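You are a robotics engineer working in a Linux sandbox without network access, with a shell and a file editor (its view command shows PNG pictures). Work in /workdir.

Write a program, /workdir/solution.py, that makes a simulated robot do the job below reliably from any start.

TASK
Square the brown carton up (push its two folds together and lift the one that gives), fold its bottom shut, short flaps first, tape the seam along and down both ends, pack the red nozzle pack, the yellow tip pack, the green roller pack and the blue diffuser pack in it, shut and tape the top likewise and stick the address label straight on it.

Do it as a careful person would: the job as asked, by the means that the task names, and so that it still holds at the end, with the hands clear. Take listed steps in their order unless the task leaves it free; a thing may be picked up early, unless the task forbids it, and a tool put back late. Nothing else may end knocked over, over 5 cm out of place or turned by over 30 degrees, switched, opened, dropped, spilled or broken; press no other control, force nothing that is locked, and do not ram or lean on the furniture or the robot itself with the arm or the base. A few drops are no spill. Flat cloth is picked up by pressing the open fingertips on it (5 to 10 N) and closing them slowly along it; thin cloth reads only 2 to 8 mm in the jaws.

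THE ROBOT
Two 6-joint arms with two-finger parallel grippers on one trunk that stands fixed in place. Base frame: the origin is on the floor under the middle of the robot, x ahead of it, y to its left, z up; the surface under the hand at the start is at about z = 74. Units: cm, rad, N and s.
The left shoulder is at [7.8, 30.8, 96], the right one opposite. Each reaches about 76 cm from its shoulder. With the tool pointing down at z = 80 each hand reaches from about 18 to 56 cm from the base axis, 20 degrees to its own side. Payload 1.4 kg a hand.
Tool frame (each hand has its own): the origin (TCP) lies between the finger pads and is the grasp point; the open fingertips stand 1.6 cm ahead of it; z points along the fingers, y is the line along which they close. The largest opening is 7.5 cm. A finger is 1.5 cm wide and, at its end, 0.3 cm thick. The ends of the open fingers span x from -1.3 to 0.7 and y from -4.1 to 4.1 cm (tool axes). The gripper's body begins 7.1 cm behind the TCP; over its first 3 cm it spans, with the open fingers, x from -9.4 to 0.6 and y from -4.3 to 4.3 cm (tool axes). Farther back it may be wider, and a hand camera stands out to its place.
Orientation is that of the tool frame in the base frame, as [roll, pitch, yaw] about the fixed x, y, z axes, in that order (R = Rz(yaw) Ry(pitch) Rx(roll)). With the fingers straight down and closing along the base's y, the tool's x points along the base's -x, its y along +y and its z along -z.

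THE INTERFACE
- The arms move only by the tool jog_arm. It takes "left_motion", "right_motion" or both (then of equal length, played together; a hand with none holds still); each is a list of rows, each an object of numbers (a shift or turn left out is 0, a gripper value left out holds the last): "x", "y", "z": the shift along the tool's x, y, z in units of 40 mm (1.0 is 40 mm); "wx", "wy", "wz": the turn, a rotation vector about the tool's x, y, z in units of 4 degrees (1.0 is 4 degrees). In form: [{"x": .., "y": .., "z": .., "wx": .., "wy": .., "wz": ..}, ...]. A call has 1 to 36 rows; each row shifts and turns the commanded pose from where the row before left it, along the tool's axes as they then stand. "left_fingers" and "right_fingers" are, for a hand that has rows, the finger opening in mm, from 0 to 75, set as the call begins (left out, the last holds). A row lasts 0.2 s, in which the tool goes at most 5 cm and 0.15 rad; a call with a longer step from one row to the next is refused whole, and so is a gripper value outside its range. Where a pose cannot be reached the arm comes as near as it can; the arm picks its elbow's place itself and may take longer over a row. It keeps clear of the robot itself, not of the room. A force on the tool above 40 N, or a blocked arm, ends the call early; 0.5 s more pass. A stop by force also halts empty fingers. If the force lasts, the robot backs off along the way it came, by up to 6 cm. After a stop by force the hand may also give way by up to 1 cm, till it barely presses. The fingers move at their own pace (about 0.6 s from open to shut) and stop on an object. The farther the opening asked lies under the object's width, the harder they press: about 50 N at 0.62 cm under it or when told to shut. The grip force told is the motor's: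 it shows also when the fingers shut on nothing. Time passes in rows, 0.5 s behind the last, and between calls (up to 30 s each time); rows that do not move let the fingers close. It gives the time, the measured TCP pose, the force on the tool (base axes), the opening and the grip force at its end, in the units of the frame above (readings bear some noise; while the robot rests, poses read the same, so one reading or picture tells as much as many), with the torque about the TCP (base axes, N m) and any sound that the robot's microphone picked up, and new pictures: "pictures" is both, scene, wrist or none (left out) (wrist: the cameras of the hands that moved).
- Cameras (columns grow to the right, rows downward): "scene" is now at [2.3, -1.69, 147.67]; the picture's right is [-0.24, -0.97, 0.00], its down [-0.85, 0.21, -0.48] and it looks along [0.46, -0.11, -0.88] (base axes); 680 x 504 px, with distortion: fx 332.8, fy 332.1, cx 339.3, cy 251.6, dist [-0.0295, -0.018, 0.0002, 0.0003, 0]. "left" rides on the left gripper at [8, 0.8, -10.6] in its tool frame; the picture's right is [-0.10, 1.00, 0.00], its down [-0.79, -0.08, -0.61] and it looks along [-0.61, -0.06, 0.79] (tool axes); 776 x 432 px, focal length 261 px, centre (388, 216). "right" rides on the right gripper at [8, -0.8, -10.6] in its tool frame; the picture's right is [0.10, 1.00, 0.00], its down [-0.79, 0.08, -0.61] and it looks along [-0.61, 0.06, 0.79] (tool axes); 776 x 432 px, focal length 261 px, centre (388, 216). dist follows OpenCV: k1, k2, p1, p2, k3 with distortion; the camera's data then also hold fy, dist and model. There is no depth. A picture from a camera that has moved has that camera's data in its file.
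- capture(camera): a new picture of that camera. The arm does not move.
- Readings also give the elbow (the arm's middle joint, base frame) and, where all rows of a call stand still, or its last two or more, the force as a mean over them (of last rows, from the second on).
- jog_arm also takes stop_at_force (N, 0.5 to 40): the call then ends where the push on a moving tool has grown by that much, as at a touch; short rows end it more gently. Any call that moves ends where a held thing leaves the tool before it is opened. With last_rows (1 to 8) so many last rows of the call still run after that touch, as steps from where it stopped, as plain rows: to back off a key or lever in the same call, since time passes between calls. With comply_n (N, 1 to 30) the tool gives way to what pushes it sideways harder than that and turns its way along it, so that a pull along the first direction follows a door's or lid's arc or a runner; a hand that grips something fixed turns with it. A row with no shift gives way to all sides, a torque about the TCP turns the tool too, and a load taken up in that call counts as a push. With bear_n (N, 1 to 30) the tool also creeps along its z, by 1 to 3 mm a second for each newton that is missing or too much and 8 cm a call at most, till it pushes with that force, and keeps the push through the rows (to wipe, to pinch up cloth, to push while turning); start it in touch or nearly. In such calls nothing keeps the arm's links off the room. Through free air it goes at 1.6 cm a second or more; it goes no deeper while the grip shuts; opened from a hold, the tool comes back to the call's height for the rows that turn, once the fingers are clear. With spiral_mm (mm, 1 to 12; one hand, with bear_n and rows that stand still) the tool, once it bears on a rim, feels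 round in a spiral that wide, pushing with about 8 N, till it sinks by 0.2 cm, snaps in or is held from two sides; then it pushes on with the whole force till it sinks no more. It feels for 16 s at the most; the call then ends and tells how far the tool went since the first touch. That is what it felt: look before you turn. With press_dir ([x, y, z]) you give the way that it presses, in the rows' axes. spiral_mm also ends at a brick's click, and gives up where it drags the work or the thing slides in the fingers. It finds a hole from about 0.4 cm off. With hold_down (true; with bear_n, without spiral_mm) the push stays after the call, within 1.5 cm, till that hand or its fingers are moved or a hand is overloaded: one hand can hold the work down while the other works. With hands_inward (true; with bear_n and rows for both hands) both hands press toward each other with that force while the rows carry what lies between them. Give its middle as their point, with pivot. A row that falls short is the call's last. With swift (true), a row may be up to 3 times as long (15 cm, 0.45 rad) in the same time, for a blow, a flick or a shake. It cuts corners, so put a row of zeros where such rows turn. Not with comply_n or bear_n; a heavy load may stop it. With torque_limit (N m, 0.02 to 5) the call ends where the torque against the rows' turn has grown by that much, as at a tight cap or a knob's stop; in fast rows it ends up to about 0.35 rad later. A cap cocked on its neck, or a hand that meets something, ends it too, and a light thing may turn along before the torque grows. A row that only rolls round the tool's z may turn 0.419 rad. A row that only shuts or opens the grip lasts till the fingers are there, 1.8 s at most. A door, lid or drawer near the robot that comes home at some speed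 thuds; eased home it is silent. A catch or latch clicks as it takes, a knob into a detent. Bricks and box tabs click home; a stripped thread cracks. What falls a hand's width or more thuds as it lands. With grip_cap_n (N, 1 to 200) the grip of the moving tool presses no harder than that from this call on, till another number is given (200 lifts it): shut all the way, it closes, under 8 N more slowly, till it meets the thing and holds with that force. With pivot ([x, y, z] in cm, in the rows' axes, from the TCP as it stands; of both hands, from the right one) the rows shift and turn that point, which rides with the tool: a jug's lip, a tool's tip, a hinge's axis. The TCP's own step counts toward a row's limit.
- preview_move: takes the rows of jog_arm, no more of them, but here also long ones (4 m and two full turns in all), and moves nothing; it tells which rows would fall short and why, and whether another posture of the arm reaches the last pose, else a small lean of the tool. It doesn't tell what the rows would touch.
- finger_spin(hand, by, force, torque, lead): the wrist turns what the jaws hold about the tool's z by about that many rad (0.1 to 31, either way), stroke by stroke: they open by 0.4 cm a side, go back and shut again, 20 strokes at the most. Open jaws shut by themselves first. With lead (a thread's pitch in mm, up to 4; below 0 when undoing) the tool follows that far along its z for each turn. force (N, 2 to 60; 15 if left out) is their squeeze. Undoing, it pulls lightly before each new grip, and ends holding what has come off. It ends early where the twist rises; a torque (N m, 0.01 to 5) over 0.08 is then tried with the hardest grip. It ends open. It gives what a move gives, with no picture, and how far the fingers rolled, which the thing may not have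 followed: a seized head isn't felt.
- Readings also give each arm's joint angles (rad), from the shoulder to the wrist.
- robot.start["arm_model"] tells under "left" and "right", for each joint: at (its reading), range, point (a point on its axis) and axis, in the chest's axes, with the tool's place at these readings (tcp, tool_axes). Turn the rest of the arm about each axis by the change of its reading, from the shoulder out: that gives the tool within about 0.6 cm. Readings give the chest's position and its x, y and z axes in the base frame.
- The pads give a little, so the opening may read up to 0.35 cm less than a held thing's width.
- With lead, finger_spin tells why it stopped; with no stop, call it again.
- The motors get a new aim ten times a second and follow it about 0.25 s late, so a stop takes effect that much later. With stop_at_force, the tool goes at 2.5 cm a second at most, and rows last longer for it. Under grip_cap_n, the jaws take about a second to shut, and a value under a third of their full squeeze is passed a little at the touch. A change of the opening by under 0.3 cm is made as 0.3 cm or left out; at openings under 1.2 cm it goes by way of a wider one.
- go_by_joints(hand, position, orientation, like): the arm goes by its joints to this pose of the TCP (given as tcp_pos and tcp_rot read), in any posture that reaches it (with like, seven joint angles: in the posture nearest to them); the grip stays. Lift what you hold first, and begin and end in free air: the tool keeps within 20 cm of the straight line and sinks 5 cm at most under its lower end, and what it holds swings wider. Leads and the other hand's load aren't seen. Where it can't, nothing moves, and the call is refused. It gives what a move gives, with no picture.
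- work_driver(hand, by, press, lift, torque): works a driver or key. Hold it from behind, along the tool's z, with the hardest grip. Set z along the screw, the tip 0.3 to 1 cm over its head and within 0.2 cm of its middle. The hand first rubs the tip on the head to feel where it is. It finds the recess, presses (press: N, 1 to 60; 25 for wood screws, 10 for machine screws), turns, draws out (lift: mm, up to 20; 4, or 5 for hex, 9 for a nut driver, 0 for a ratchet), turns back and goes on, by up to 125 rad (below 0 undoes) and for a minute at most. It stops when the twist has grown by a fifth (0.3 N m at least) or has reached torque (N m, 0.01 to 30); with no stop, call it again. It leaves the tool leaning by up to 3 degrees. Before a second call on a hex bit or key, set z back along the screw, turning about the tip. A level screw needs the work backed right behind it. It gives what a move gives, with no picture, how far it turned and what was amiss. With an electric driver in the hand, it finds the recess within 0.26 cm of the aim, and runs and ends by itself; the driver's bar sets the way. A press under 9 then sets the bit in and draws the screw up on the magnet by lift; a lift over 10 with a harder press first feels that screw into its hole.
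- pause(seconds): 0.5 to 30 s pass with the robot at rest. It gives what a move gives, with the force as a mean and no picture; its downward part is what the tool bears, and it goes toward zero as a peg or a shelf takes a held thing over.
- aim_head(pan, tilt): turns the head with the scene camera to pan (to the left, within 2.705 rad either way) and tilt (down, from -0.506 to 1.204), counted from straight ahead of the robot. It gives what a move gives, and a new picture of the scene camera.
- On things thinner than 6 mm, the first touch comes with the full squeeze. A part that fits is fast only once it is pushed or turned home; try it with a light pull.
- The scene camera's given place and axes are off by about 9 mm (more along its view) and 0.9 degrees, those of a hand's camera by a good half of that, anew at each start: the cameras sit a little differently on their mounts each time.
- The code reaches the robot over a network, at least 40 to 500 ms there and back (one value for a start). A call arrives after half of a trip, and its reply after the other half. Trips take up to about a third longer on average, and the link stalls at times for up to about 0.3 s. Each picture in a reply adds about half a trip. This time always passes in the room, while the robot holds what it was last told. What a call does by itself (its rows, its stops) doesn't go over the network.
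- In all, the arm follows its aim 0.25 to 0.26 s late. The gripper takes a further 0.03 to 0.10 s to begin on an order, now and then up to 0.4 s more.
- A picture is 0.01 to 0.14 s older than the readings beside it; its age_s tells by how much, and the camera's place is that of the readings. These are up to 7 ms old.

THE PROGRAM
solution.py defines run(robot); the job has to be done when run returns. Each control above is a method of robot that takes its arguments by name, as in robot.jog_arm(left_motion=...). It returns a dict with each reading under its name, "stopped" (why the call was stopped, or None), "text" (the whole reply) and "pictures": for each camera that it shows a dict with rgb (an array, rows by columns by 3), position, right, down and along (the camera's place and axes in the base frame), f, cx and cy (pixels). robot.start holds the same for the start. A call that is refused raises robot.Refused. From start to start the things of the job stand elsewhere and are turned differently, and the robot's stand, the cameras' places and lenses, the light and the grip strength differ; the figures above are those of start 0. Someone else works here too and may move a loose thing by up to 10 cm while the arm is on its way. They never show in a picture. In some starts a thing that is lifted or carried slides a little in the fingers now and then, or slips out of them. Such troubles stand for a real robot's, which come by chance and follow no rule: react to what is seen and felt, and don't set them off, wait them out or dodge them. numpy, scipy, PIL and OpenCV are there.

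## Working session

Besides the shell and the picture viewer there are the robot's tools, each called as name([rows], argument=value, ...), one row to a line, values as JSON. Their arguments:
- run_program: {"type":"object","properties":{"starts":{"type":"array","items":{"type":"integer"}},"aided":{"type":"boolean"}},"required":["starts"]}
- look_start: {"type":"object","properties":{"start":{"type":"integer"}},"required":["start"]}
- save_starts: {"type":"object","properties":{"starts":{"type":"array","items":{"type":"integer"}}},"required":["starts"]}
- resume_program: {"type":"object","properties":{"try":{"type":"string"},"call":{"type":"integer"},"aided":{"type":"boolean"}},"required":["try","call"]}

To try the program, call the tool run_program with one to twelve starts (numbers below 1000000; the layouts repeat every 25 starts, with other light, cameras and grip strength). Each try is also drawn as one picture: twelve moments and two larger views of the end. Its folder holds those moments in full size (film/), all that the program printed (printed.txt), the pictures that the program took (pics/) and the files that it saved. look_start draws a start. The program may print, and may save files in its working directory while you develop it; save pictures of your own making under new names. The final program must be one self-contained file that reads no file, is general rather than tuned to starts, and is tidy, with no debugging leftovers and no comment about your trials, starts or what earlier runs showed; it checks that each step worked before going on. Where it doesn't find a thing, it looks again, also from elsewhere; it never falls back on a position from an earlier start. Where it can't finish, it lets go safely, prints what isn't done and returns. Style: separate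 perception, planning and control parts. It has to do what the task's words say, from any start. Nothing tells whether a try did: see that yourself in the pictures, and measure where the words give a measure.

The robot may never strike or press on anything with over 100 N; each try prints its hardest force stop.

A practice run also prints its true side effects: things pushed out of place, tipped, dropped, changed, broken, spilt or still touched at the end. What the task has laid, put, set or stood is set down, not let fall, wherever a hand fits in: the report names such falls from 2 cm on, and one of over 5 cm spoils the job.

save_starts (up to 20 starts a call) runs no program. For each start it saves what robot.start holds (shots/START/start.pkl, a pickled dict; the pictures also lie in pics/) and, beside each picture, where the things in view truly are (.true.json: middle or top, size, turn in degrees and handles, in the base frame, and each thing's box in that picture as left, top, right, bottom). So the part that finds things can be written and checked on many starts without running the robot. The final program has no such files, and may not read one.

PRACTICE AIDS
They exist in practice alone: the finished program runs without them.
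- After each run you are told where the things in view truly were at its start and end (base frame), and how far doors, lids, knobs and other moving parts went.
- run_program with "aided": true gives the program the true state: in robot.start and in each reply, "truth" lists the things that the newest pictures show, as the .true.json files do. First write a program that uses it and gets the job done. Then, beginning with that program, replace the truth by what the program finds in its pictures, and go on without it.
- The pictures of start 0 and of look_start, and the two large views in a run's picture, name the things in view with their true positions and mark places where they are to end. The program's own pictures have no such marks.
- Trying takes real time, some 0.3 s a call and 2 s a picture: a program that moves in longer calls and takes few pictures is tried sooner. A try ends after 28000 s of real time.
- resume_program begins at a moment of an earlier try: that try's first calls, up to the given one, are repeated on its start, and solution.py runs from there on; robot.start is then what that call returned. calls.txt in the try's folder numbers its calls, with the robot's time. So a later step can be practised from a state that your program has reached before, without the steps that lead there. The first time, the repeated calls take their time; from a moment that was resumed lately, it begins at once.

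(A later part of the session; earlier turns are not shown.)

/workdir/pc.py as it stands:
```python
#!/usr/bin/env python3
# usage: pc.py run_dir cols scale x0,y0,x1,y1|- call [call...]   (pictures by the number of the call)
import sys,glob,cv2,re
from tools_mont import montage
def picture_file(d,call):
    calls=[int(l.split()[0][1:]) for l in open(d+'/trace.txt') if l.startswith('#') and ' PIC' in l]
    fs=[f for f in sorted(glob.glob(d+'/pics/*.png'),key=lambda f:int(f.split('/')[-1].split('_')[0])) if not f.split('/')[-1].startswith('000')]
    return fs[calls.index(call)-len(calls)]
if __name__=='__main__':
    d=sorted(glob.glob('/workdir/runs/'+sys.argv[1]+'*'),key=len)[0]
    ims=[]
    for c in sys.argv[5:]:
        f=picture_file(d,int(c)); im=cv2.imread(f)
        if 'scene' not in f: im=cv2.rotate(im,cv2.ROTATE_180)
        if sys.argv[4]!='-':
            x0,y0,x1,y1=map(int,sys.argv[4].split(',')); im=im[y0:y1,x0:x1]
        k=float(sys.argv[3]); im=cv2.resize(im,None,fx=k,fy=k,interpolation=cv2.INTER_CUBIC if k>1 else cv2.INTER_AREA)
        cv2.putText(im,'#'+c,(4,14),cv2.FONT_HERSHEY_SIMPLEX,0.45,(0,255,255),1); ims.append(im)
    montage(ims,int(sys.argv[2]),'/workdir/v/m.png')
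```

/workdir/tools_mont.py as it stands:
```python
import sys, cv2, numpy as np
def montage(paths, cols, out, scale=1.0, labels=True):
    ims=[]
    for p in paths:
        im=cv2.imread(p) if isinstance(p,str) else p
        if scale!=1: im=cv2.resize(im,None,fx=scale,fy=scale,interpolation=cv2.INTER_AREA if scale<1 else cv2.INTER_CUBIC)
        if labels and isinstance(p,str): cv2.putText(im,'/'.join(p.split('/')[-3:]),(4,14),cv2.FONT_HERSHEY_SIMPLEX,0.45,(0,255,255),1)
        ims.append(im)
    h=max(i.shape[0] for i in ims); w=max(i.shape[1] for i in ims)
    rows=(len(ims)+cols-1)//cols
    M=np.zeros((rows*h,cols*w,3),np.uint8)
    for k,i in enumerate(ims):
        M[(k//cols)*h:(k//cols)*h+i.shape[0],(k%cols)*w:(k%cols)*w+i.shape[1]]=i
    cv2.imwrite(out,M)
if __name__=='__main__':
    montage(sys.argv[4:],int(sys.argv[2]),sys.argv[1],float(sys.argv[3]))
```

View /workdir/v/m.png

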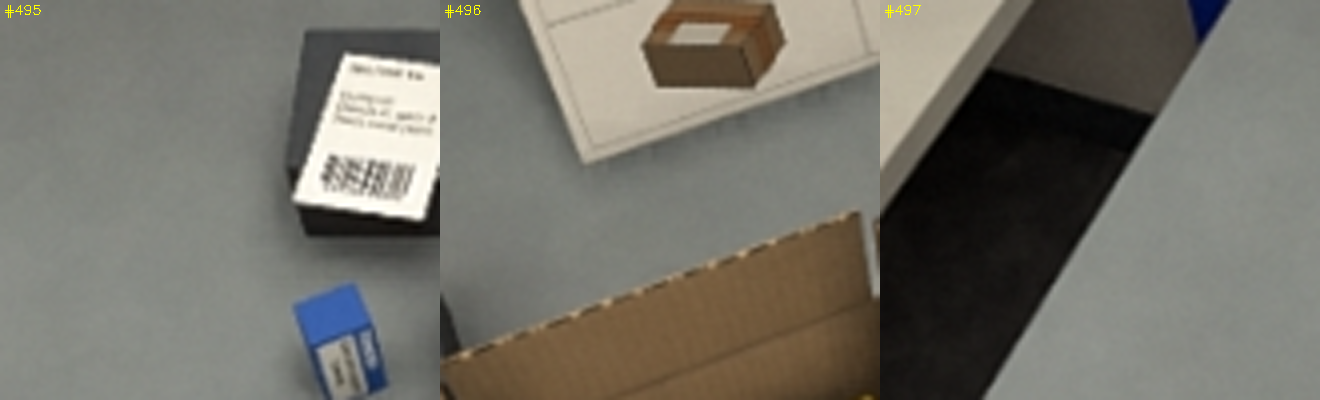

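```bash
cd /workdir && sed -n 130,150p src/b_perception.py; sed -n 225,236p src/b_perception.py; sed -n 275,383p src/b_perception.py; sed -n 307,394p src/c_poses.py
```

```text
    size = max(len(inside), 1)
    return Fit(first + best * steps, ((inside < -0.5).sum() + (around > 0.5).sum()) / size, (inside > 0.5).sum() / size)


def calibrate_head(pictures):
    """The scene camera's offset on its mount, from corners on the table that it sees at several poses of the head."""
    level = TABLE + 1.5
    views = [View(picture) for picture in pictures]
    tops = [view.from_above(cv2.cvtColor(view.rgb, cv2.COLOR_RGB2GRAY), level).astype(np.uint8) for view in views]
    region = (TOP_VIEW[..., 0] > 22) & (TOP_VIEW[..., 0] < 72) & (TOP_VIEW[..., 1] > -55) & (TOP_VIEW[..., 1] < 40)
    marks = cv2.goodFeaturesToTrack(tops[0], 120, 0.01, 8, mask=region.astype(np.uint8), blockSize=5)
    pixels, known = [], []
    for view, top in zip(views, tops):
        top = np.clip(top * (np.median(tops[0][region & (top > 0)]) / np.median(top[region & (top > 0)])), 0, 255).astype(np.uint8)
        there, _, _ = cv2.calcOpticalFlowPyrLK(tops[0], top, marks, None, winSize=(17, 17), maxLevel=2)
        back, _, _ = cv2.calcOpticalFlowPyrLK(top, tops[0], there, None, winSize=(17, 17), maxLevel=2)
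        pixels.append(view.project(np.column_stack([TOP_VIEW[0, 0] + 0.2 * there[:, 0, ::-1], np.full(len(marks), level)])))
        within = ((pixels[-1] > 12) & (pixels[-1] < vec(*view.rgb.shape[1::-1]) - 12)).all(axis=1)
        known.append(within & (np.linalg.norm(back - marks, axis=2)[:, 0] < 0.4))
    known = np.array(known, float)[..., None]

    return shape


def pack_shape(size):
    return lambda values: [corners(block_on(on_table(*values), size))]


def label_shape(values):
    frame = on_table(*values)
    return [np.array([spot(frame, x * LABEL_LENGTH / 2, y * LABEL_WIDTH / 2, FEEDER_HEIGHT) for x in (-1, 1) for y in (-1, 1)])]



def filled_in(mask):
    """A mask with each of its patches made convex."""
    filled = np.zeros(mask.shape, np.uint8)
    for contour in cv2.findContours(mask.astype(np.uint8), cv2.RETR_EXTERNAL, cv2.CHAIN_APPROX_SIMPLE)[0]:
        cv2.fillConvexPoly(filled, cv2.convexHull(contour), 1)
    return filled


def pack_evidence(view, name):
    """A pack's colour and the white print that borders on it, as evidence and as a mask."""
    colour, white = view.coloured(name) > 0.5, view.coloured("white") > 0.5
    _, prints, stats, _ = cv2.connectedComponentsWithStats(white.astype(np.uint8))
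    beside = np.unique(prints[white & (cv2.dilate(colour.astype(np.uint8), np.ones((5, 5))) > 0)])
    white = np.isin(prints, beside[stats[beside, cv2.CC_STAT_AREA] < 2 * colour.sum()])
    filled = filled_in(cv2.morphologyEx((colour | white).astype(np.uint8), cv2.MORPH_CLOSE, np.ones((3, 3))))
    return np.maximum(view.evidence(name), 2.0 * (white | cv2.erode(filled, np.ones((3, 3)))) - 1).astype(np.float32), filled


def find_pack(view, name, table, taken=()):
    """A pack on the table, flat or tipped over, outside the blocks that other things take; the fit's values are a Pack."""
    evidence, filled = pack_evidence(view, name)
    middles = [p for p in view.patches(filled, TABLE + 2.0, 8, 140) if within(table, p) and clearance(np.r_[p, 0][None], taken) > 0]
    length, width, height = PACKS[name]
    fits = {size: search(view, evidence, pack_shape(size), middles[:3], range(0, 180, 12))
            for size in ((length, width, height), (length, height, width), (width, height, length))}
    size = min(fits, key=lambda size: fits[size].misfit + 0.05 * (size != PACKS[name]))
    return fits[size]._replace(values=Pack(*on_table(*fits[size].values), size)) if middles else fits[size]


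def shows_inside(view, name, box):
    """Whether a pack shows on the floor of the open box."""
    return any(within(box_block(box, 0), p, -1.0) for p in view.patches(pack_evidence(view, name)[1], TABLE + 3.0, 5, 140))


def find_gun(view, table):
    middles = [p for p in view.patches(filled_in(view.coloured("tape") > 0.5), TABLE + GUN_HEIGHT, 60, 250) if within(table, p)]
    return search(view, view.evidence("gun"), gun_shape, middles[:3], range(-180, 180, 8))


def label_evidence(view):
    bright = cv2.morphologyEx(np.clip((view.tones[2] + 0.4) / 0.6, 0, 1), cv2.MORPH_CLOSE, np.ones((5, 5)))
    return 2 * bright.astype(np.float32) - 1


def find_label(view, table):
    """The label: a white patch with the dark feeder around it."""
    white = cv2.morphologyEx((view.coloured("white") > 0.5).astype(np.uint8), cv2.MORPH_CLOSE, np.ones((5, 5)))
    middles = [p for p in view.patches(white, TABLE + FEEDER_HEIGHT, 50, 130) if within(table, p)]
    return search(view, label_evidence(view), label_shape, middles[:4], range(-80, 81, 10))


# A state of the carton: its shape, the expected further values of that shape, the block that it takes at a frame, and a
# height at which its ends are firm enough to be squeezed.
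Form = namedtuple("Form", "shape more solid firm others standing", defaults=[8.8, (), False])
FLAT = Form(flat_shape, (), flat_block)
LYING = Form(lying_shape, (), lambda frame: block_on(frame, (BOTTOM_UP, 2 * HALF_LENGTH, 2 * HALF_WIDTH)))


def tube_form(lean):
    over = -SHORT_WALL * cos(lean)
    size = 2 * HALF_TUBE, 2 * HALF_LENGTH + abs(over), 0.7 + SHORT_WALL * sin(lean)
    return Form(tube_shape, (lean,), lambda frame: block_on(frame, size, y=over / 2), others=((45.0,), (65.0,), (90.0,)))


def standing_form(top, folded=0):
    """The standing box with so many of its upper flaps folded."""
    rests = np.array([flap.rest for flap in FLAPS])
    angles, stages = rests * (np.arange(4) < folded), np.vstack([np.tri(5, 4, -1), (0, 1, 0, 0), (1, 1, 0, 1)])
    return Form(standing_shape(top), tuple(angles), lambda frame: box_block(frame, top + FLAP * cos(min(angles))), top / 2 + 3.2, tuple(rests * stages), True)


def shut_form(top):
    return Form(standing_shape(top), (), lambda frame: box_block(frame, top), top / 2 + 3.2, (), True)


def trusted(fit):
    return fit.misfit < 0.14 and fit.seen > 0.45


def find_carton(view, table, form, near):
    """The carton in a form, where it is expected or else anywhere."""
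    card = cv2.morphologyEx((view.coloured("card") > 0.5).astype(np.uint8), cv2.MORPH_CLOSE, np.ones((3, 3)))
    holes = np.zeros(card.shape, np.uint8)
    cv2.drawContours(holes, cv2.findContours(card, cv2.RETR_EXTERNAL, cv2.CHAIN_APPROX_SIMPLE)[0], -1, 1, -1)
    evidence = np.maximum(view.evidence("card"), 2.0 * cv2.erode(holes, np.ones((3, 3))) - 1).astype(np.float32)
    evidence[cv2.dilate(view.coloured("tape").astype(np.float32), np.ones((3, 3))) > 0.9] = 0.0
    steps, yaw = (10.0,) * len(form.more), yaw_of(near.R)

    def fitted(place, *choices):
        return fit_outline(view, evidence, form.shape, [(*place, *more) for more in choices], (1.0, 1.0, 4.0, *steps))

    fit = fitted((*near.p[:2], yaw), form.more, *form.others)
    if form is FLAT:
        return fit if trusted(fit) else find_flat_carton(view, table)
    if not trusted(fit) or fit.misfit > 0.025:
        anywhere = search(view, evidence, form.shape, card_middles(view, table), yaw + np.arange(-80, 90, 10), form.more, steps)
        fit = anywhere if not trusted(fit) or trusted(anywhere) and anywhere.misfit < 0.6 * fit.misfit else fit
    return fitted(fit.values[:3], *form.others) if form.others and trusted(fit) else fit


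def find_pack_below(view, name, near):
    """A pack as a hand's camera sees it, between the dark fingers."""
    evidence, _ = pack_evidence(view, name)
    evidence = np.where(view.tones[2] < -1.0, np.maximum(evidence, 0), evidence)
    guesses = [(near.p[0] + x, near.p[1] + y, yaw_of(near.R)) for x in (-1.5, 0, 1.5) for y in (-1.5, 0, 1.5)]
    return fit_outline(view, evidence, pack_shape(near.size), guesses, (0.7, 0.7, 5.0), 2.0)


# --- The packs ---

# Where a pack goes in the box: the hand's place across and along, its lean and pitch, and how far off its middle the pack is held.
Slot = namedtuple("Slot", "across along lean pitch overhang")
SLOTS = {"red": Slot(-2.7, -1.8, -7, 12, 2.4), "yellow": Slot(3.6, -6.0, 12, 34, -1.2),
         "green": Slot(-2.9, -6.2, -7, 34, -0.6), "blue": Slot(4.0, -1.8, 12, 12, 2.0)}
GRIP_HEIGHT, BOX_FLOOR, HOVER = 2.4, 0.7, 5.0

# How a pack is taken: the hand's azimuth as seen from the pack, its pitch, how far off its middle the pack is held, and
# by how much the jaws turn the pack as they shut.
Pick = namedtuple("Pick", "azimuth pitch overhang skew", defaults=[0])


def pick_pose(pack, pick, height=0.0):
    way = pack.R @ rot_z(pick.azimuth + pick.skew)
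    return Pose(pack.p + way @ vec(pick.overhang, 0, GRIP_HEIGHT + height), way @ pointing(pick.pitch))


def picks_of(pack, overhang, skews=(0,)):
    length, width, _ = pack.size
    overhang = float(np.clip(overhang, 1.5 - length / 2, length / 2 - 1.5))
    return [Pick(azimuth, pitch, overhang, skew) for azimuth in range(0, 360, 90 if length < 5.5 else 180)
            for pitch in (6, 12, 20, 27, 34, 40, 45) for skew in skews if (width + 2 * sin(abs(skew))) / cos(skew) < 6.5]


def pick_fitness(side, pack, pick, blocks):
    return fitness(side, [pick_pose(pack, pick), pick_pose(pack, pick, HOVER)], hand_balls(side, FULL_OPENING), blocks)


def plan_pick(name, pack, blocks, least=0.0):
    """How the left hand takes a pack so that it will lie level in its slot, or None."""
    slot = SLOTS[name]
    picks = [pick for pick in picks_of(pack, slot.overhang) if abs(pick.pitch - slot.pitch) <= 22]
    return best_of(picks, lambda pick: pick_fitness("left", pack, pick, blocks) - least, lambda pick: 0.006 * abs(pick.pitch - slot.pitch))


def plan_set_aside(side, name, pack, blocks, needed, table, standing, margin):
    """A pick and a free place for a pack, outside the needed room, from which the left hand can pack it later; or None."""
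    def rate(option):
        pick, place = option
        solid, straight = pack_block(place), pick._replace(skew=0)
        if not within(table, corners(solid), margin) or reach_margin(side, pick_pose(place, straight)) < 0.02:
            return -1.0
        room = min(gap_between(solid, needed) + 2.8 - margin, gap_between(solid, blocks) - margin)
        if room < 0 or not plan_pick(name, place, [*blocks, *standing], 0.04):
            return -1.0
        return min(0.08 + room / 25, usable[pick], pick_fitness(side, place, straight, blocks))

    usable = {pick: pick_fitness(side, pack, pick, blocks) - 0.02 for pick in picks_of(pack, 0.0, (0, 14, -14, 27, -27, 38, -38))}
    picks = sorted((pick for pick in usable if usable[pick] > 0), key=lambda pick: 0.002 * abs(pick.pitch - 25) + 0.005 * abs(pick.skew) - usable[pick])
    options = [(pick, Pack(*on_table(x, y, azimuth - pick.azimuth), pack.size)) for pick in picks[:3] for azimuth in (-90, -45, 0, 45)
               for x in np.arange(26.0, 66.0, 2.5) for y in np.arange(-10.0, 45.0, 2.5)]
    return best_of(options, rate, lambda option: 0.0012 * norm(option[1].p - vec(42, 38, TABLE)) + 0.003 * abs(option[0].skew))


def packing_pose(box, across, along, height, lean, pitch):
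    return Pose(spot(box, across, along, height), box.R @ rot_y(-lean) @ pointing(pitch, -90))


def packing_way(box, slot):
    """The left hand's poses from above the open box down to a slot."""
    low = BOX_FLOOR + GRIP_HEIGHT
    return [packing_pose(box, *place) for place in ((0, -5.6, 22.0, 6, 38), (0, -6.1, 11.5, 3, 36),
            (slot.across, slot.along - 0.2, low + 3.5, slot.lean, slot.pitch), (slot.across, slot.along, low, slot.lean, slot.pitch))]


def peering_pose(box):
    """The left hand's camera over the floor of the open box."""
    return packing_pose(box, 2.0, 2.0, 22.0, 18, 10)


def plan_station(blocks, table):
    """Where the box stands while it is packed and its short flaps are folded."""
    def rate(box):
        packing = [pose for slot in SLOTS.values() for pose in packing_way(box, slot)]
        return min(0.06 + edge_distance(table, corners(box_block(box, 0))) / 25, 0.04 + gap_between(block_on(box, (26, 24, 1)), blocks) / 25,
                   0.04 + fitness("left", packing, hand_balls("left", 0.0), blocks),
                   *(0.04 + tucking_fitness(box, top, blocks) for top in (BOTTOM_UP, UPRIGHT)))

    places = [on_table(x, y, 0) for x in range(34, 52) for y in range(-9, 6)]
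    return best_of(places, rate, lambda box: 0.004 * norm(box.p - vec(42.5, -3.5, TABLE)))


def room_needed(station):
    """The room that the box and the hands take at the station, with what the box hides behind it."""
    return [block_on(station, (80.0, 60.0, 10.0), x=22.0, y=-12.0)]
```

```bash
cd /workdir && sed -n 28,134p src/e_job.py; sed -n 724,790p src/e_job.py; sed -n 95,133p src/c_planning.py
```

```text
class Job:
    """The steps of the job. Each starts from what is seen, checks its outcome and may be tried again."""

    def __init__(self, robot):
        self.arms = Arms(robot)
        self.eyes = Eyes(robot, self.arms)
        self.bench = Bench()
        self.station = self.gun_home = self.gun_rest = self.held = None
        self.squeeze, self.unfolded = LIGHT_SQUEEZE, []

    # --- Looking, and getting over trouble ---

    def park(self, *sides):
        self.arms.travel({side: PARKED[side] for side in sides or SIDES}, self.bench.blocks())

    def look_round(self):
        self.park()
        self.eyes.calibrate()
        bench, view = self.bench, self.eyes.scene()
        bench.table = find_table(view)
        bench.leaflet = [solid for solid in [find_leaflet(view, bench.table)] if solid]
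        self.see_things()
        expect(len(bench.packs) == len(PACKS), "not all packs are found")
        found = self.eyes.find({"carton": lambda view: find_flat_carton(view, bench.table)})
        bench.carton = on_table(*expect(found, "the flat carton is not found")["carton"])
        self.gun_home = bench.gun

    def see_things(self):
        """Finds the gun, the label and the loose packs; what the carton hides keeps its place. The hands are parked."""
        bench = self.bench
        found = self.eyes.find({"gun": lambda view: find_gun(view, bench.table), "label": lambda view: find_label(view, bench.table)})
        bench.gun = on_table(*found["gun"]) if "gun" in found else expect(bench.gun, "the tape gun is not found")
        bench.label = on_table(*found["label"]) if "label" in found else expect(bench.label, "the label is not found")
        taken = gun_blocks(bench.gun) + ([bench.solid()] if bench.form is not FLAT else [])
        bench.packs.update(self.eyes.find({name: functools.partial(find_pack, name=name, table=bench.table, taken=taken) for name in bench.loose}))

    def see_carton(self, form=None, near=None):
        """Finds the carton in a form. Returns the further values of that form."""
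        bench = self.bench
        bench.form, bench.carton = form or bench.form, near or bench.carton
        found = self.eyes.find({"carton": lambda view: find_carton(view, bench.table, bench.form, bench.carton)})
        values = expect(found, "the carton is not seen as it should be")["carton"]
        bench.carton = on_table(*values[:3])
        return values[3:]

    def approach(self, goals, fingers=None):
        """Brings the hands up to the carton, and makes sure that it has stayed where it was."""
        before = self.bench.carton
        expect(min(reach_margin(side, goal) for side, goal in goals.items()) > -0.05, "the carton is out of reach")
        self.arms.travel(goals, self.bench.blocks(), keep=2.0)
        self.arms.settle(goals, fingers)
        self.see_carton()
        expect(alike(before, self.bench.carton, 1.5, 6.0), "the carton has moved")
        self.bench.carton = before

    def free_hands(self, tries=3):
        """Takes the pressure off, sets down what is held and parks the hands."""
        arms = self.arms
        try:
            if self.gun_rest and arms.opening("right") < 1.5 or self.held and arms.opening(self.held[0]) < 2.0:
                self.gun_rest = self.held = None
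                arms.load = {side: np.zeros((0, 4)) for side in SIDES}
            arms.move({"left": arms.pose("left"), "right": carrying(arms.pose("right")) if self.gun_rest else arms.pose("right")})
            for side in SIDES:
                if not len(arms.load[side]) and 0.6 < arms.opening(side) < 6.5:
                    arms.grip(side, arms.opening(side) + 1.0)
            if self.gun_rest:
                self.park("left")
                self.put_gun()
            if self.held:
                self.put_pack(self.held[-1])
            self.park()
        except Trouble:
            if tries == 1:
                raise
            self.free_hands(tries - 1)

    def attempt(self, step, *arguments, tries=4):
        """Runs a step; after trouble the hands come away and everything is looked at afresh for another try."""
        for left in range(tries, 0, -1):
            try:
                return step(*arguments)
            except Trouble:
                if left == 1:
                    raise
            self.free_hands()
            self.see_things()
            self.see_carton()

    # --- Loose things on the table ---

    def drag(self, frames, presses, force):
        """Drags a flat thing along its frames and a little beyond, for what the fingertips lag; they are over it."""
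        arms = self.arms
        frames = frames + [between(frames[0], frames[-1], 1 + 1.0 / max(norm(frames[-1].p - frames[0].p), 4.0))]

        def hands(frame, before, offsets):
            poses = {}
            for side, press in presses.items():
                way = spot(frame, *press.point) - spot(before, *press.point)
                poses[side] = press_pose(side, shifted(frame, offsets[side]), press, 0.0, force * (0.35 * way / (norm(way) + 0.1) - UP))
            return poses

        arms.move(hands(frames[0], frames[0], dict.fromkeys(presses, np.zeros(3))))
        felt = {side: arms.point(side, finger_edge(-press.camera)) - spot(frames[0], *press.point) for side, press in presses.items()}
        arms.move(together([hands(frame, before, felt) for before, frame in zip(frames, frames[1:])]), step=1.3)
        arms.move({side: [arms.pose(side), shifted(arms.pose(side), UP * 4.0)] for side in presses}, step=1.5)
    def stick_label(self):
        arms, bench = self.arms, self.bench
        for _ in range(3):
            place, pinch = expect(plan_label(bench.label, bench.carton, bench.fixtures(), bench.table), "the label cannot be reached")
            if place is bench.carton:
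                break
            self.shift_box(place)
        label, box = bench.label, bench.carton
        arms.travel({"right": PARKED["right"], "left": label_pose(label, pinch, -2.5)}, bench.blocks(), keep=2.0)
        arms.settle({"left": label_pose(label, pinch, -2.5)}, {"left": 3.0})
        fit = find_label(self.eyes.scene(), bench.table)
        expect(not trusted(fit) or alike(on_table(*fit.values), label, 1.5, 10.0), "the label has moved")
        arms.move({"left": arms.lagging("left", label_pose(label, pinch, LABEL_OVERLAP))}, step=0.8)
        arms.settle({"left": label_pose(label, pinch, LABEL_OVERLAP)})
        arms.grip("left", 0.0)
        arms.move({"left": [label_pose(label, pinch, LABEL_OVERLAP - back, up) for back, up in ((1.6, 1.0), (4.6, 2.5), (7.0, 4.0), (7.8, 7.0))]}, step=0.8)
        arms.travel({"left": laying_pose(box, pinch, 0.0, 7.0)}, bench.blocks("carton") + [box_block(box, UPRIGHT + 4.0)], keep=2.0, shut=False)
        for back, height in ((-0.6, 5.0), (-0.3, 3.0), (0.0, 1.2)):
            arms.move({"left": arms.lagging("left", laying_pose(box, pinch, back, height))}, step=0.8)
        dab = plan_dab(box, bench.fixtures())
        arms.travel({"right": dab(0, -3.0, 3.0)}, bench.blocks(), keep=2.0)
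        arms.move({"right": dab(0, -3.0, 0.0, 6.0)}, step=0.8)
        arms.move({"left": laying_pose(box, pinch, 0.0, 1.4)}, fingers={"left": 1.5}, wait=3)
        arms.move({"left": [laying_pose(box, pinch, 2.4, 1.6), laying_pose(box, pinch, 7.0, 3.0)]}, step=0.8)
        self.park("left")
        for across, along in ((0, 0.5), (-2.2, 4.0), (2.2, 4.0), (2.2, -4.0), (-2.2, -4.0)):
            arms.move({"right": [shifted(arms.pose("right"), UP * 1.5), dab(across, along, 1.5), dab(across, along, 0.0, 5.0)]}, step=1.0)
        arms.move({"right": shifted(arms.pose("right"), UP * 4.0)}, step=1.5)
        self.park()
        self.see_carton()
        fit = find_stuck_label(self.eyes.scene(), bench.carton)
        expect(trusted(fit) and abs(wrap(fit.values[2] - yaw_of(bench.carton.R), 90)) < 8.0, "the label is not seen straight on the box")

    def steps(self):
        """The job's steps in their order: what each is called, and what it does."""
        attempt = self.attempt
        return [("finding the things", self.look_round),
                ("squaring the carton up", lambda: attempt(self.square_up, tries=6)),
                ("standing it bottom up", lambda: attempt(self.stand_bottom_up)),
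                ("folding its bottom shut", lambda: self.fold(BOTTOM_UP)),
                ("taping its bottom", lambda: attempt(self.tape, BOTTOM_UP)),
                ("laying it over", lambda: attempt(self.lay_over)),
                ("standing it upright", lambda: attempt(self.stand_upright)),
                *[(f"packing the {name} pack", functools.partial(attempt, self.pack, name)) for name in PACKS],
                ("folding its top shut", lambda: self.fold(UPRIGHT)),
                ("taping its top", lambda: attempt(self.tape, UPRIGHT)),
                ("putting the tape gun back", lambda: attempt(self.return_gun)),
                ("sticking the label on", lambda: attempt(self.stick_label, tries=2))]


def run(robot):
    job = Job(robot)
    steps = job.steps()
    for number, (_, step) in enumerate(steps):
        try:
            step()
        except Exception as trouble:
            print(f"Stopped because {trouble}. Not done: {', '.join(name for name, _ in steps[number:])}.")
                job.free_hands()
            return
    print("The carton is packed, taped and labelled.")
                return False
        return True

    random = np.random.default_rng(0)
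    first, last = (np.clip(solve_joints(side, pose)[0], JOINT_LOW, JOINT_HIGH) for pose in (start, goal))
    trees = [[first]], [[last]]
    way = [first, last] if free(first, last) else None
    for attempt in range(900):
        if way:
            break
        grown, facing = trees[attempt % 2], trees[1 - attempt % 2]
        branch = grown[random.integers(len(grown))]
        pose = arm_chain(side, branch[-1])[2]
        step = (5 * UP - 4 * pose.R[:, 2]) * random.uniform(0, 2) + random.normal(0, 4, 3)
        q, margin = solve_joints(side, Pose(pose.p + step, turned_by(random.normal(0, 0.2, 3)) @ pose.R))
        if margin < 0.05 or not free(branch[-1], q):
            continue
        grown.append(branch + [q])
        nearest = min(facing, key=lambda b: norm(b[-1] - q))
        if free(q, nearest[-1]):
            way = (grown[-1] + nearest[::-1])[::1 - 2 * (attempt % 2)]
    if not way:
        return None
    joints, at = [], 0
    while at < len(way) - 1:
        far = next(k for k in range(len(way) - 1, at, -1) if k == at + 1 or free(way[at], way[k]))
        joints += joint_line(way[at], way[far])
        at = far
    return [arm_chain(side, q)[2] for q in joints[:-1]] + [goal]


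def in_step(ways, hands):
    """Both arms' ways stretched to one length, or None if the arms would then meet."""
    count = max(map(len, ways.values()))
    stretched = {side: [way[math.ceil((k + 1) * len(way) / count) - 1] for k in range(count)] for side, way in ways.items()}
    for left, right in zip(stretched["left"][:-1], stretched["right"]):
        if ball_clearance(arm_balls("left", left, hands["left"]), arm_balls("right", right, hands["right"])) < 4.0:
            return None
    return stretched
```

```bash
cd /workdir && sed -n '44,56p;84,104p' runs/107_start4/trace.txt | sed 's/move<//' | grep -v "settle" | cut -c1-220; sed -n 222,330p src/e_job.py; sed -n 553,558p runs/107_start4/trace.txt | cut -c1-200; grep -B7 "TROUBLE" runs/107_start3/trace.txt runs/107_start7/trace.txt | cut -d- -f3- | cut -c1-170
```

```text
#31 66 travel<take_pack<clear_away L[20.1 50. 98. ] F[0 -1 0] g0.0 R[61.4 -0.7 81.7] F[-10 -5 0] g0.0 | carton leaflet=[84.9 -25. 87.3],-90,t0
#33 67 hand<see_pack_below<take_pack<clear_away PIC
    find_pack_below red [62.  -0.  32.8] misfit 0.01 seen 0.97
#34 69 take_pack<clear_away<make_room R[61.9 -0.1 76.5] F[1 0 0] g7.5
#35 71 grip<take_pack<clear_away R[61.9 -0.1 76.2] F[0 0 0] g5.4
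#36 72 take_pack<clear_away<make_room R[61.1 -0.4 79.3] F[1 1 -2] g5.4 | red=[60.6 -1.1 78.6],33,t3
#37 74 travel<put_pack<clear_away R[58.2 -2.6 87.9] F[-9 -4 -1] g3.1 STOPPED stopped in row 3 (right hand): the held thing left the tool; the commanded pose is now the measured one | red=[60.7 -0.8 75.5],35,t0
#38 75 anchor<travel<put_pack
TROUBLE a move was stopped: stopped in row 3 (right hand): the held thing left the tool; the commanded pose is now the measured one @ send < <genexpr>
#39 76 free_hands L[20.2 49.9 97.9] F[0 0 1] g0.0 R[58.2 -2.7 87.8] F[-2 -1 1] g0.0
#40 80 travel<park<free_hands L[20.2 50. 98. ] F[0 -1 0] g0.0 R[20.1 -50.1 98. ] F[1 -1 0] g0.0
#41 80 picture<scene<find<see_things PIC
    find_carton  [ 43.2 -12.1 -18.2] misfit 0.01 seen 0.89
#60 118 travel<approach<make_room L[44.4 -7.1 80.7] F[-2 1 0] g0.0 R[36.7 -30.3 80.8] F[0 1 3] g0.0
#62 119 picture<scene<find<see_carton PIC
    find_carton  [ 43.3 -12.2 -18.5] misfit 0.01 seen 0.88
#63 122 drag<make_room<square_up L[43.9 -6.4 77. ] F[-4 6 13] g0.0 R[35.4 -30.3 76.4] F[-6 -3 11] g0.0 | C=[44.2 -12.5 74.2],-108,t0
#64 124 drag<make_room<square_up L[42.3 -5. 77.1] F[4 -3 5] g0.0 R[35.2 -29.5 76.4] F[2 -1 6] g0.0 | C=[43. -11.4 74.2],-105,t0
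#65 126 drag<make_room<square_up L[42.2 -5.1 80.7] F[1 0 -1] g0.0 R[35. -29.6 80.4] F[-1 1 -3] g0.0
#66 126 picture<scene<find<see_carton PIC
    find_carton  [ 43.1 -11.4 -14.5] misfit 0.01 seen 0.89
#67 132 travel<approach<open_out L[45.8 1.8 78.2] F[-1 0 0] g0.0 R[35.1 -39.8 78.3] F[1 1 1] g0.0
#69 133 picture<scene<find<see_carton PIC
    find_carton  [ 43.  -11.5 -14.4] misfit 0.01 seen 0.97
#70 135 open_out<square_up L[46.2 1.8 77.6] F[-9 3 14] g0.0 R[35. -39.8 75.3] F[-3 0 7] g0.6
TROUBLE a fingertip does not get down to the table @ open_out < square_up
#71 137 free_hands L[46.3 1.7 77.9] F[1 0 1] g0.0 R[35. -39.8 75.4] F[1 -2 -2] g0.6
#72 138 grip<free_hands R[35.2 -39.7 75.7] F[0 -1 2] g1.6
#73 142 travel<park<free_hands L[20.4 49.9 98. ] F[2 2 1] g0.0 R[20.2 -49.9 98.1] F[0 0 0] g0.0 | label=[59.1 13.3 81.5],-94,t0
#74 142 picture<scene<find<see_things PIC
    find_gun  [ 43.9 -53.6  10. ] misfit 0.02 seen 0.96

    # --- Squaring the carton up ---

    def square_up(self):
        bench = self.bench
        self.station = self.station or expect(plan_station(bench.fixtures(), bench.table), "there is no room to work in")
        for turn in range(8):
            lean = 0.0 if bench.form is FLAT else self.see_tube()
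            if lean > 81.0 - turn:
                return
            if lean > 45.0 or self.make_room(0.06 * 1.45 ** turn):
                self.open_out() if bench.form is FLAT else self.bend_again()
        raise Trouble("the carton does not become square")

    def make_room(self, bother):
        """Clears the packs away; then drags the flat carton towards a better place, or tells that it lies well enough."""
        bench = self.bench
        place = plan_squaring_place(bench.carton, self.station, bench.blocks("carton", *PACKS), bench.table, bother)
        stays = expect(place, "there is no room to square the carton") is bench.carton
        self.clear_away(room_needed(self.station) + [flat_block(frame) for frame in sweep(bench.carton, place)]
                        + [block_on(place, (14.0, 21.0, 10.0), x=-2.0, y=FOLD_BRACED + 9.5)])
        if not stays:
            frames, presses = expect(plan_drag(bench.carton, place, bench.blocks("carton"), bench.table), "the carton cannot be dragged")
            self.approach({side: press_pose(side, frames[0], press, 2.8 + 2 * bench.solid().half[2]) for side, press in presses.items()})
            self.drag(frames, presses, 7.0)
            self.see_carton(near=frames[-1])
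        return stays

    def see_tube(self):
        """Finds the carton anywhere between flat and square. Returns the angle of its short walls."""
        lean, = self.see_carton()
        if 15.0 < lean < 150.0:
            self.bench.form = tube_form(lean)
            return lean
        self.see_carton(FLAT)
        return 0.0

    def open_out(self):
        """Pushes the two folds of the flat carton together and lifts the one that gives."""
        arms, carton = self.arms, self.bench.carton
        along = carton.R @ LEFT

        def hands(gap, left_height, right_height):
            return {"left": bracing_pose(carton, spot(carton, -0.5, FOLD_BRACED + gap[0], left_height)),
                    "right": fork_pose(carton, spot(carton, -0.5, FOLD_GIVING - gap[1], right_height))}

        def tips():
            return arms.point("left", BRACING_TIP), arms.point("right", FORK_TIP)

        def apart():
            return (arms.pose("left").p - arms.pose("right").p) @ along

        self.approach(hands((2.3, 3.0), 2.5, 2.5), {"right": FORK_OPENING})
        arms.move(hands((2.3, 3.0), -1.3, -1.3), step=0.5)
        left_floor, right_floor = (tip[2] - TABLE for tip in tips())
        expect(max(left_floor, right_floor) < 1.6, "a fingertip does not get down to the table")
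        arms.move(together([hands((2.3, 3.0), left_floor + 0.4, right_floor + 0.3), hands((-0.2, -0.7), left_floor + 0.2, right_floor + 0.1)]), step=0.7)
        braced, giving = (vec(*tip[:2], TABLE + floor) for tip, floor in zip(tips(), (left_floor, right_floor)))
        flat = apart()
        for steps in (((4, 0.0), (7, 1.5), (10, 3.0)), ((13, 4.0), (15, 5.5), (15, 7.0)), ((19, 7.0),), ((22, 6.0),)):
            arms.move(together([{"left": bracing_pose(carton, braced, 0, -along * 0.7 * force - UP * 7.0),
                                 "right": fork_pose(carton, giving + UP * lift, along * force - UP * (force * lift / 37 if lift else 2.0))}
                                for force, lift in steps]), step=0.6, turn=2.0)
            if apart() < flat - 2.1:
                break
        self.bench.form = tube_form(40.0)
        expect(apart() < flat - 2.1 and tips()[1][2] > giving[2] + 2.5, "the fold does not give")
        self.bend_over(carton, braced, giving, 40)

    def bend_again(self):
        arms, carton, (lean,) = self.arms, self.bench.carton, self.bench.form.more
        braced, giving = spot(carton, -0.5, FOLD_BRACED + 0.3, 0.3), spot(carton, -0.5, FOLD_GIVING - 0.3, 0.0)
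        self.approach({"left": bracing_pose(carton, braced + carton.R @ vec(0, 2.5, 1.5), lean),
                       "right": fork_pose(carton, giving + carton.R @ (fold_arc(lean) - LEFT * 3.5))}, {"right": FORK_OPENING})
        arms.move({"left": bracing_pose(carton, braced, lean), "right": fork_pose(carton, giving + carton.R @ fold_arc(lean))})
        self.bend_over(carton, braced, giving, int(lean))

    def bend_over(self, carton, braced, giving, start):
        """Leads the fold that gives well past square and holds it there, so that the card springs back to square."""
        def hands(angle, radius=SHORT_WALL, effort=1.0):
            point = giving + carton.R @ fold_arc(angle, radius)
            push = unit(braced - point) * np.interp(angle, (40, 60, 100, 120), (7, 3.5, 2, 0.5)) - UP * np.interp(angle, (100, 120), (0, 2))
            brace = (carton.R @ -LEFT * np.interp(angle, (40, 60), (5, 2)) - UP * 6.0) * (angle < 118)
            return {"left": bracing_pose(carton, braced + UP * 0.4 * (angle >= 118), angle, brace), "right": fork_pose(carton, point, push * effort)}

        self.arms.move(together([hands(angle) for angle in [*range(start, 114, 10), 117, 122, 128, OVERBEND]]), step=1.2, turn=3.0)
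        self.bench.form = tube_form(88.0)
        self.arms.pause(20.0)
        back = [hands(angle, radius, 0.0)["right"] for angle, radius in ((120, 15), (105, 15), (95, 15.3), (85, 15.5), (75, 16), (65, 18.5))]
        self.arms.move({"right": back}, step=1.4)

    # --- Moving the box ---

    def carry_tube(self, way):
        arms = self.arms
        self.approach({"right": PARKED["right"], "left": way[0]}, {"left": FULL_OPENING})
        level, entered, lifted, nipped = (arms.lagging("left", pose) for pose in way[1:5])
        arms.move({"left": [level, entered]}, step=1.2)
        arms.move({"left": lifted}, fingers={"left": 2.5})
        try:
            arms.move({"left": nipped}, fingers={"left": 0.0}, wait=3, grip_cap_n=200.0)
            held = arms.opening("left") > 0.12
            arms.move({"left": way[5:-1] if held else entered}, step=1.2)
        finally:
            arms.grip("left", FULL_OPENING)
        arms.move({"left": way[-1] if held else way[1::-1]}, step=1.6)
        expect(held, "the flap is not in the jaws")

    def true_up(self):
--- attempt pack at call 418
#419 843 move<travel<take_pack<pack L[32.5 28.7 81.2] F[1 0 0] g0.0 R[20. -50. 97.9] F[3 -3 1] g0.0 | red=[31.5 34.6 75.5],42,t0
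#420 844 move<settle<take_pack<pack L[32.3 28.8 81.4] F[2 -2 0] g7.5
#421 844 hand<see_pack_below<take_pack<pack PIC
    find_pack_below red [32.5 33.8 42. ] misfit 0.04 seen 0.91
TROUBLE the red pack has moved @ see_pack_below < take_pack
6 -1 2] g4.2 | yellow=[53.3 27.7 75.5],90,t1

1] g6.4
2.2 81.4] F[-3 2 0] g0.0
2. 81.2] F[1 -1 0] g7.5


runs/107_start3/trace.txt:TROUBLE the green pack has moved @ see_pack_below < take_pack

3.5 90.8] F[5 0 4] g0.0 R[50.2 -5.9 91. ] F[-14 -4 0] g0.0 | C=[48.9 -3.4 79.2],-84,t90 | red=[39.6 -3.5 76.1],-90,t3 | yellow=[45.6 -10.6 76.1],-88,t0 | green=[38.5 -10.

3 0] g0.0 R[45.3 -9.4 96.4] F[-2 0 -1] g0.0 | bT=-12 | fT=-1
21.1 92.6] F[-2 -2 0] g0.0
20.7 92.5] F[-1 -1 0] g0.0

4.4   6.4   6.8  -2.7   0.8 -11.4] misfit 0.01 seen 0.92
runs/107_start7/trace.txt:TROUBLE the carton has moved @ approach < tuck_short_flaps
```

```bash
cd /workdir && sed -n '390,393p' runs/107_start4/trace.txt | cut -c1-150; grep -B3 "taped_share" runs/107_start{3,7,4}/trace.txt | grep PIC | cut -c1-90; awk '/^#23[0-9] /{p=1} /^#272 /{p=0} p' runs/107_start4/trace.txt | sed 's/<tape$//; s/move<go<//' | grep -v "travel\|settle" | cut -c1-150
```

```text
#297 604 picture<scene<see_shut_box<tape PIC
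    find_carton  [40.6 -8.4 72.2] misfit 0.03 seen 0.74
    taped_share  (np.float64(0.7906976744186046), np.float64(6.5))
TROUBLE the tape does not cover the seam and the ends @ tape < attempt
runs/107_start3/trace.txt-#251 627 picture<scene<see_shut_box<tape PIC
runs/107_start3/trace.txt-#473 1194 picture<scene<see_shut_box<tape PIC
runs/107_start7/trace.txt-#213 534 picture<scene<see_shut_box<tape PIC
runs/107_start7/trace.txt-#441 1113 picture<scene<see_shut_box<tape PIC
runs/107_start4/trace.txt-#297 604 picture<scene<see_shut_box<tape PIC
runs/107_start4/trace.txt-#390 774 picture<scene<see_shut_box<tape PIC
#230 482 move<hold_flaps<tape L[36.8 -6.2 97.5] F[2 -4 2] g7.5 | fB=56
#231 484 move<hold_flaps<tape L[36.5 -5.8 95.6] F[0 0 4] g7.5 | bB=58 | fB=74
#232 486 move<hold_flaps<tape L[36.4 -5.5 93.8] F[1 -3 13] g7.5 | bB=80 | fB=90
#233 487 move<hold_flaps<tape L[36.4 -5.5 93.6] F[-2 2 18] g7.5
#234 489 move<grip<hold_flaps<tape L[36.1 -6.1 93.5] F[-2 0 17] g4.1 | C=[36.7 -13.7 86.6],-23,t90 | bB=89 | bT=4
#235 489 picture<scene<see_shut_box<tape PIC
    find_carton  [40.3 -6.9 67. ] misfit 0.01 seen 0.52
#236 491 tape_first_end<tape R[59.8 -15. 106.4] F[9 -1 -1] g2.2 | gun=[60.1 -15.9 100.5],140,t93
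#237 492 tape_first_end<tape R[59.9 -15.1 106.2] F[1 0 -4] g2.2
#238 494 tape_first_end<tape R[57.6 -14.4 106. ] F[2 -2 -6] g2.2 HEARD rip | gun=[58. -15.6 100.2],142,t93
#239 495 tape_first_end<tape R[57.3 -14.2 106.1] F[10 -3 -3] g2.2
#240 497 tape_first_end<tape R[57.4 -14.1 106.8] F[5 -2 -6] g2.2 | gun=[57.9 -15.3 101. ],143,t92
#241 498 tape_first_end<tape R[57.4 -14. 108.4] F[2 -2 -7] g2.2 HEARD rip | gun=[57.9 -15.2 102.5],142,t92
#242 499 tape_first_end<tape R[57.3 -14. 109.9] F[9 -4 -2] g2.2 HEARD rip | gun=[57.8 -15.2 104. ],142,t92
#243 501 tape_first_end<tape R[58.2 -14.2 110.4] F[-3 0 -6] g2.2 | gun=[58.5 -15.2 104.6],141,t92
#244 503 tape_seam<tape R[58.2 -14.2 114.1] F[4 -1 -2] g2.2 | gun=[58.4 -15.1 108.2],140,t93
#245 505 tape_seam<tape R[55.5 -13.2 113.5] F[8 0 -1] g2.2 | gun=[55.7 -14. 107.6],143,t93
#246 506 tape_seam<tape R[55.5 -13.1 113.5] F[-1 0 -5] g2.2
#247 508 tape_seam<tape R[55.6 -13.3 111.9] F[5 -1 5] g2.2 HEARD rip | gun=[55.7 -14.2 106.1],144,t92
#248 509 roll<tape_seam R[54.5 -12.9 112.1] F[7 -2 4] g2.2 | gun=[54.9 -13.9 106.4],139,t93
#249 510 roll<tape_seam R[52.2 -11.9 112.4] F[6 -2 4] g2.2 HEARD rip | gun=[52.8 -13. 106.7],132,t92
#250 510 picture<scene<roll<tape_seam PIC
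    find_roller_end  [-2.1  1.   0. ] misfit 0.00 seen 0.87
#251 512 roll<tape_seam R[50.5 -9.5 112.6] F[-3 -3 0] g2.2 HEARD rip | gun=[51.3 -10.7 107. ],119,t92
#252 514 roll<tape_seam R[47.4 -7.6 113. ] F[4 1 2] g2.2 | gun=[48.6 -8.9 107.5],28,t92
#253 514 picture<scene<roll<tape_seam PIC
    find_roller_end  [-1.2  0.4  0. ] misfit 0.00 seen 0.85
#254 517 move<lift_left_hand<tape_seam<tape L[36. -4.3 97.6] F[-3 3 -2] g4.0
#256 525 roll<tape_seam R[43.5 -5.2 113.1] F[2 0 2] g2.2 | gun=[45.3 -6.7 107.9],-9,t92
#257 525 picture<scene<roll<tape_seam PIC
    find_roller_end  [2.5 0.4 0. ] misfit 0.00 seen 0.73
#258 527 roll<tape_seam R[38.4 -5.2 113. ] F[2 0 1] g2.2 HEARD snap, rip | gun=[40.8 -6.8 108.1],-15,t92
#259 529 roll<tape_seam R[34.2 -3.5 112.4] F[2 0 4] g2.2 | gun=[37.4 -5.4 108.1],-18,t92
#260 529 picture<scene<roll<tape_seam PIC
    find_roller_end  [ 0.7 -0.   0. ] misfit 0.00 seen 0.80
#261 532 roll<tape_seam R[28.6 -1.7 111. ] F[0 0 0] g2.2 HEARD rip | gun=[32.5 -3.8 107.5],-19,t91
#262 534 roll<tape_seam R[24.4 0.1 109.5] F[1 0 2] g2.2 HEARD rip, rip | gun=[28.7 -2.1 106.7],-20,t91
#263 535 roll<tape_seam R[21.1 1.6 107.8] F[2 0 1] g2.2 | gun=[25.9 -0.7 105.7],-21,t90
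#264 535 picture<scene<roll<tape_seam PIC
    find_roller_end  [ 0.6 -0.   0. ] misfit 0.00 seen 1.12
#266 542 move<tape_seam<tape L[45.6 -7.6 94.3] F[2 0 11] g0.0 | C=[36.5 -14.1 86.6],-23,t90 | bT=1
#267 544 move<tape_seam<tape L[45.6 -7.6 94.1] F[0 0 16] g0.0
#268 545 move<tape_seam<tape L[45.6 -7.6 93.9] F[-1 1 18] g0.0
#269 546 tape_seam<tape R[19.7 1.9 107.7] F[1 0 1] g2.2 HEARD rip | gun=[24.4 -0.5 105.6],-20,t91
#270 548 tape_seam<tape R[18.5 2.2 107.5] F[-1 -1 0] g2.2 HEARD rip | gun=[23.2 -0.2 105.5],-21,t90
#271 550 tape_second_end<tape R[18. 2.7 109. ] F[0 -1 -2] g2.2 | gun=[22.6 0.5 106.8],-19,t91
```

```bash
cd /workdir && ./pc.py 107_start4 3 4 310,170,410,270 250 253 257 260 264 235; grep -h "find_roller_end" runs/107_start*/trace.txt runs/104_start*/trace.txt | awk '{gsub(/[\[\]]/," "); printf "%s/%s/%s  ", $2,$3,$NF; if(NR%5==0) print ""}' | head -40
```

```text
0.2/1.2/1.06  0./0.2/1.13  -0.1/0.4/1.03  -0.1/0.2/1.24  0.4/-1./1.21  
0./1.2/1.25  0./0.2/1.38  0./-0./1.18  0./-0.4/1.37  0.6/-0.8/1.04  
-0.1/1.2/1.27  -0.1/0.4/1.38  0./-0./1.38  -0.1/-0./1.42  2.5/-1.6/0.23  
0.1/0.8/1.21  0./0.8/1.30  -0.1/-0./1.21  -0.1/0.2/1.34  1.2/-0.6/0.57  
0.1/1./1.45  -0.2/0.8/1.50  -0.3/0.2/1.41  -0.4/-0.2/1.45  -0.9/0.2/1.41  
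0.1/1.4/1.46  -0.2/0.6/1.51  -0.2/0.2/1.38  -0.4/-0./1.48  -0.9/-0./1.51  
0./1./1.40  -0.1/0.6/1.46  -0.3/0.4/1.40  -0.4/-0.2/1.53  -0.9/-0./1.50  
0./1.2/1.50  -0.2/0.8/1.51  -0.2/0.4/1.50  -0.4/-0.2/1.48  -0.9/-0./1.50  
1.6/-1.6/0.56  -0.6/-0./0.38  -0.5/0.8/1.12  -0.5/0.2/1.35  0./-0./1.51  
-1.2/0.4/0.93  -0.6/-0.4/0.67  0.6/0.6/0.88  -0.2/0.2/1.10  0./-0./1.27  
-2.1/1./0.87  -1.2/0.4/0.85  2.5/0.4/0.73  0.7/-0./0.80  0.6/-0./1.12  
-0.4/1.4/0.90  -0.3/0.4/0.83  0.6/0.2/0.75  0.3/-0.2/0.85  0.4/-0.2/1.21  
1.6/-1.6/0.56  0.4/0.2/0.46  0.1/1.4/0.67  0.1/0.8/0.82  -0.2/0.6/1.07  
0./0.8/0.58  0./0.6/0.50  -0.1/0.8/0.72  0./0.2/0.88  -0.2/0.2/1.17  
-0.7/1.6/0.68  -0.4/0.4/0.58  0./0.2/1.08  0./0.2/1.28  0.7/-0.4/1.50  
0.1/0.4/0.95  0./0.6/0.58  -0.2/0.4/1.05  0./-0./1.29  0.7/-0.4/1.46  
0.5/-1.6/0.74  -0.3/-0.2/0.42  -0.7/1.6/1.02  -0.5/0.4/1.28  0./-0./1.52  
0.3/0.2/0.75  0.1/0.4/0.52  -0.5/0.8/0.89  -0.4/0.2/1.23  0./-0.2/1.51  
0.2/0.8/1.05  -0.4/1.6/0.53  -0.4/0.2/0.99  -0.4/-0./1.23  -0.1/-0./1.48  
0.1/0.6/1.03  -0.4/1.4/0.51  -0.4/0.2/0.95  -0.4/-0./1.22  -0.1/-0./1.48  
0.1/0.8/0.91  0.1/1.6/0.52  -0.3/0.2/1.01  -0.5/0.2/1.22  0./-0./1.46  
0./1.4/0.70  0./0.2/0.86  0./-0./0.74  -0.1/-0./1.00  -0.1/0.2/1.22  
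0.1/1./0.77  0./0.4/0.81  -0.1/-0./0.76  -0.1/-0./0.96  -0.1/-0./1.17  
0./0.8/0.79  0./0.6/0.80  0./-0./0.76  -0.1/-0./0.92  -0.1/-0./1.17  
0.4/1./0.98  0.1/0.6/1.12  0./0.2/0.98  -0.1/-0./1.12  1.7/-1.6/0.22  
```

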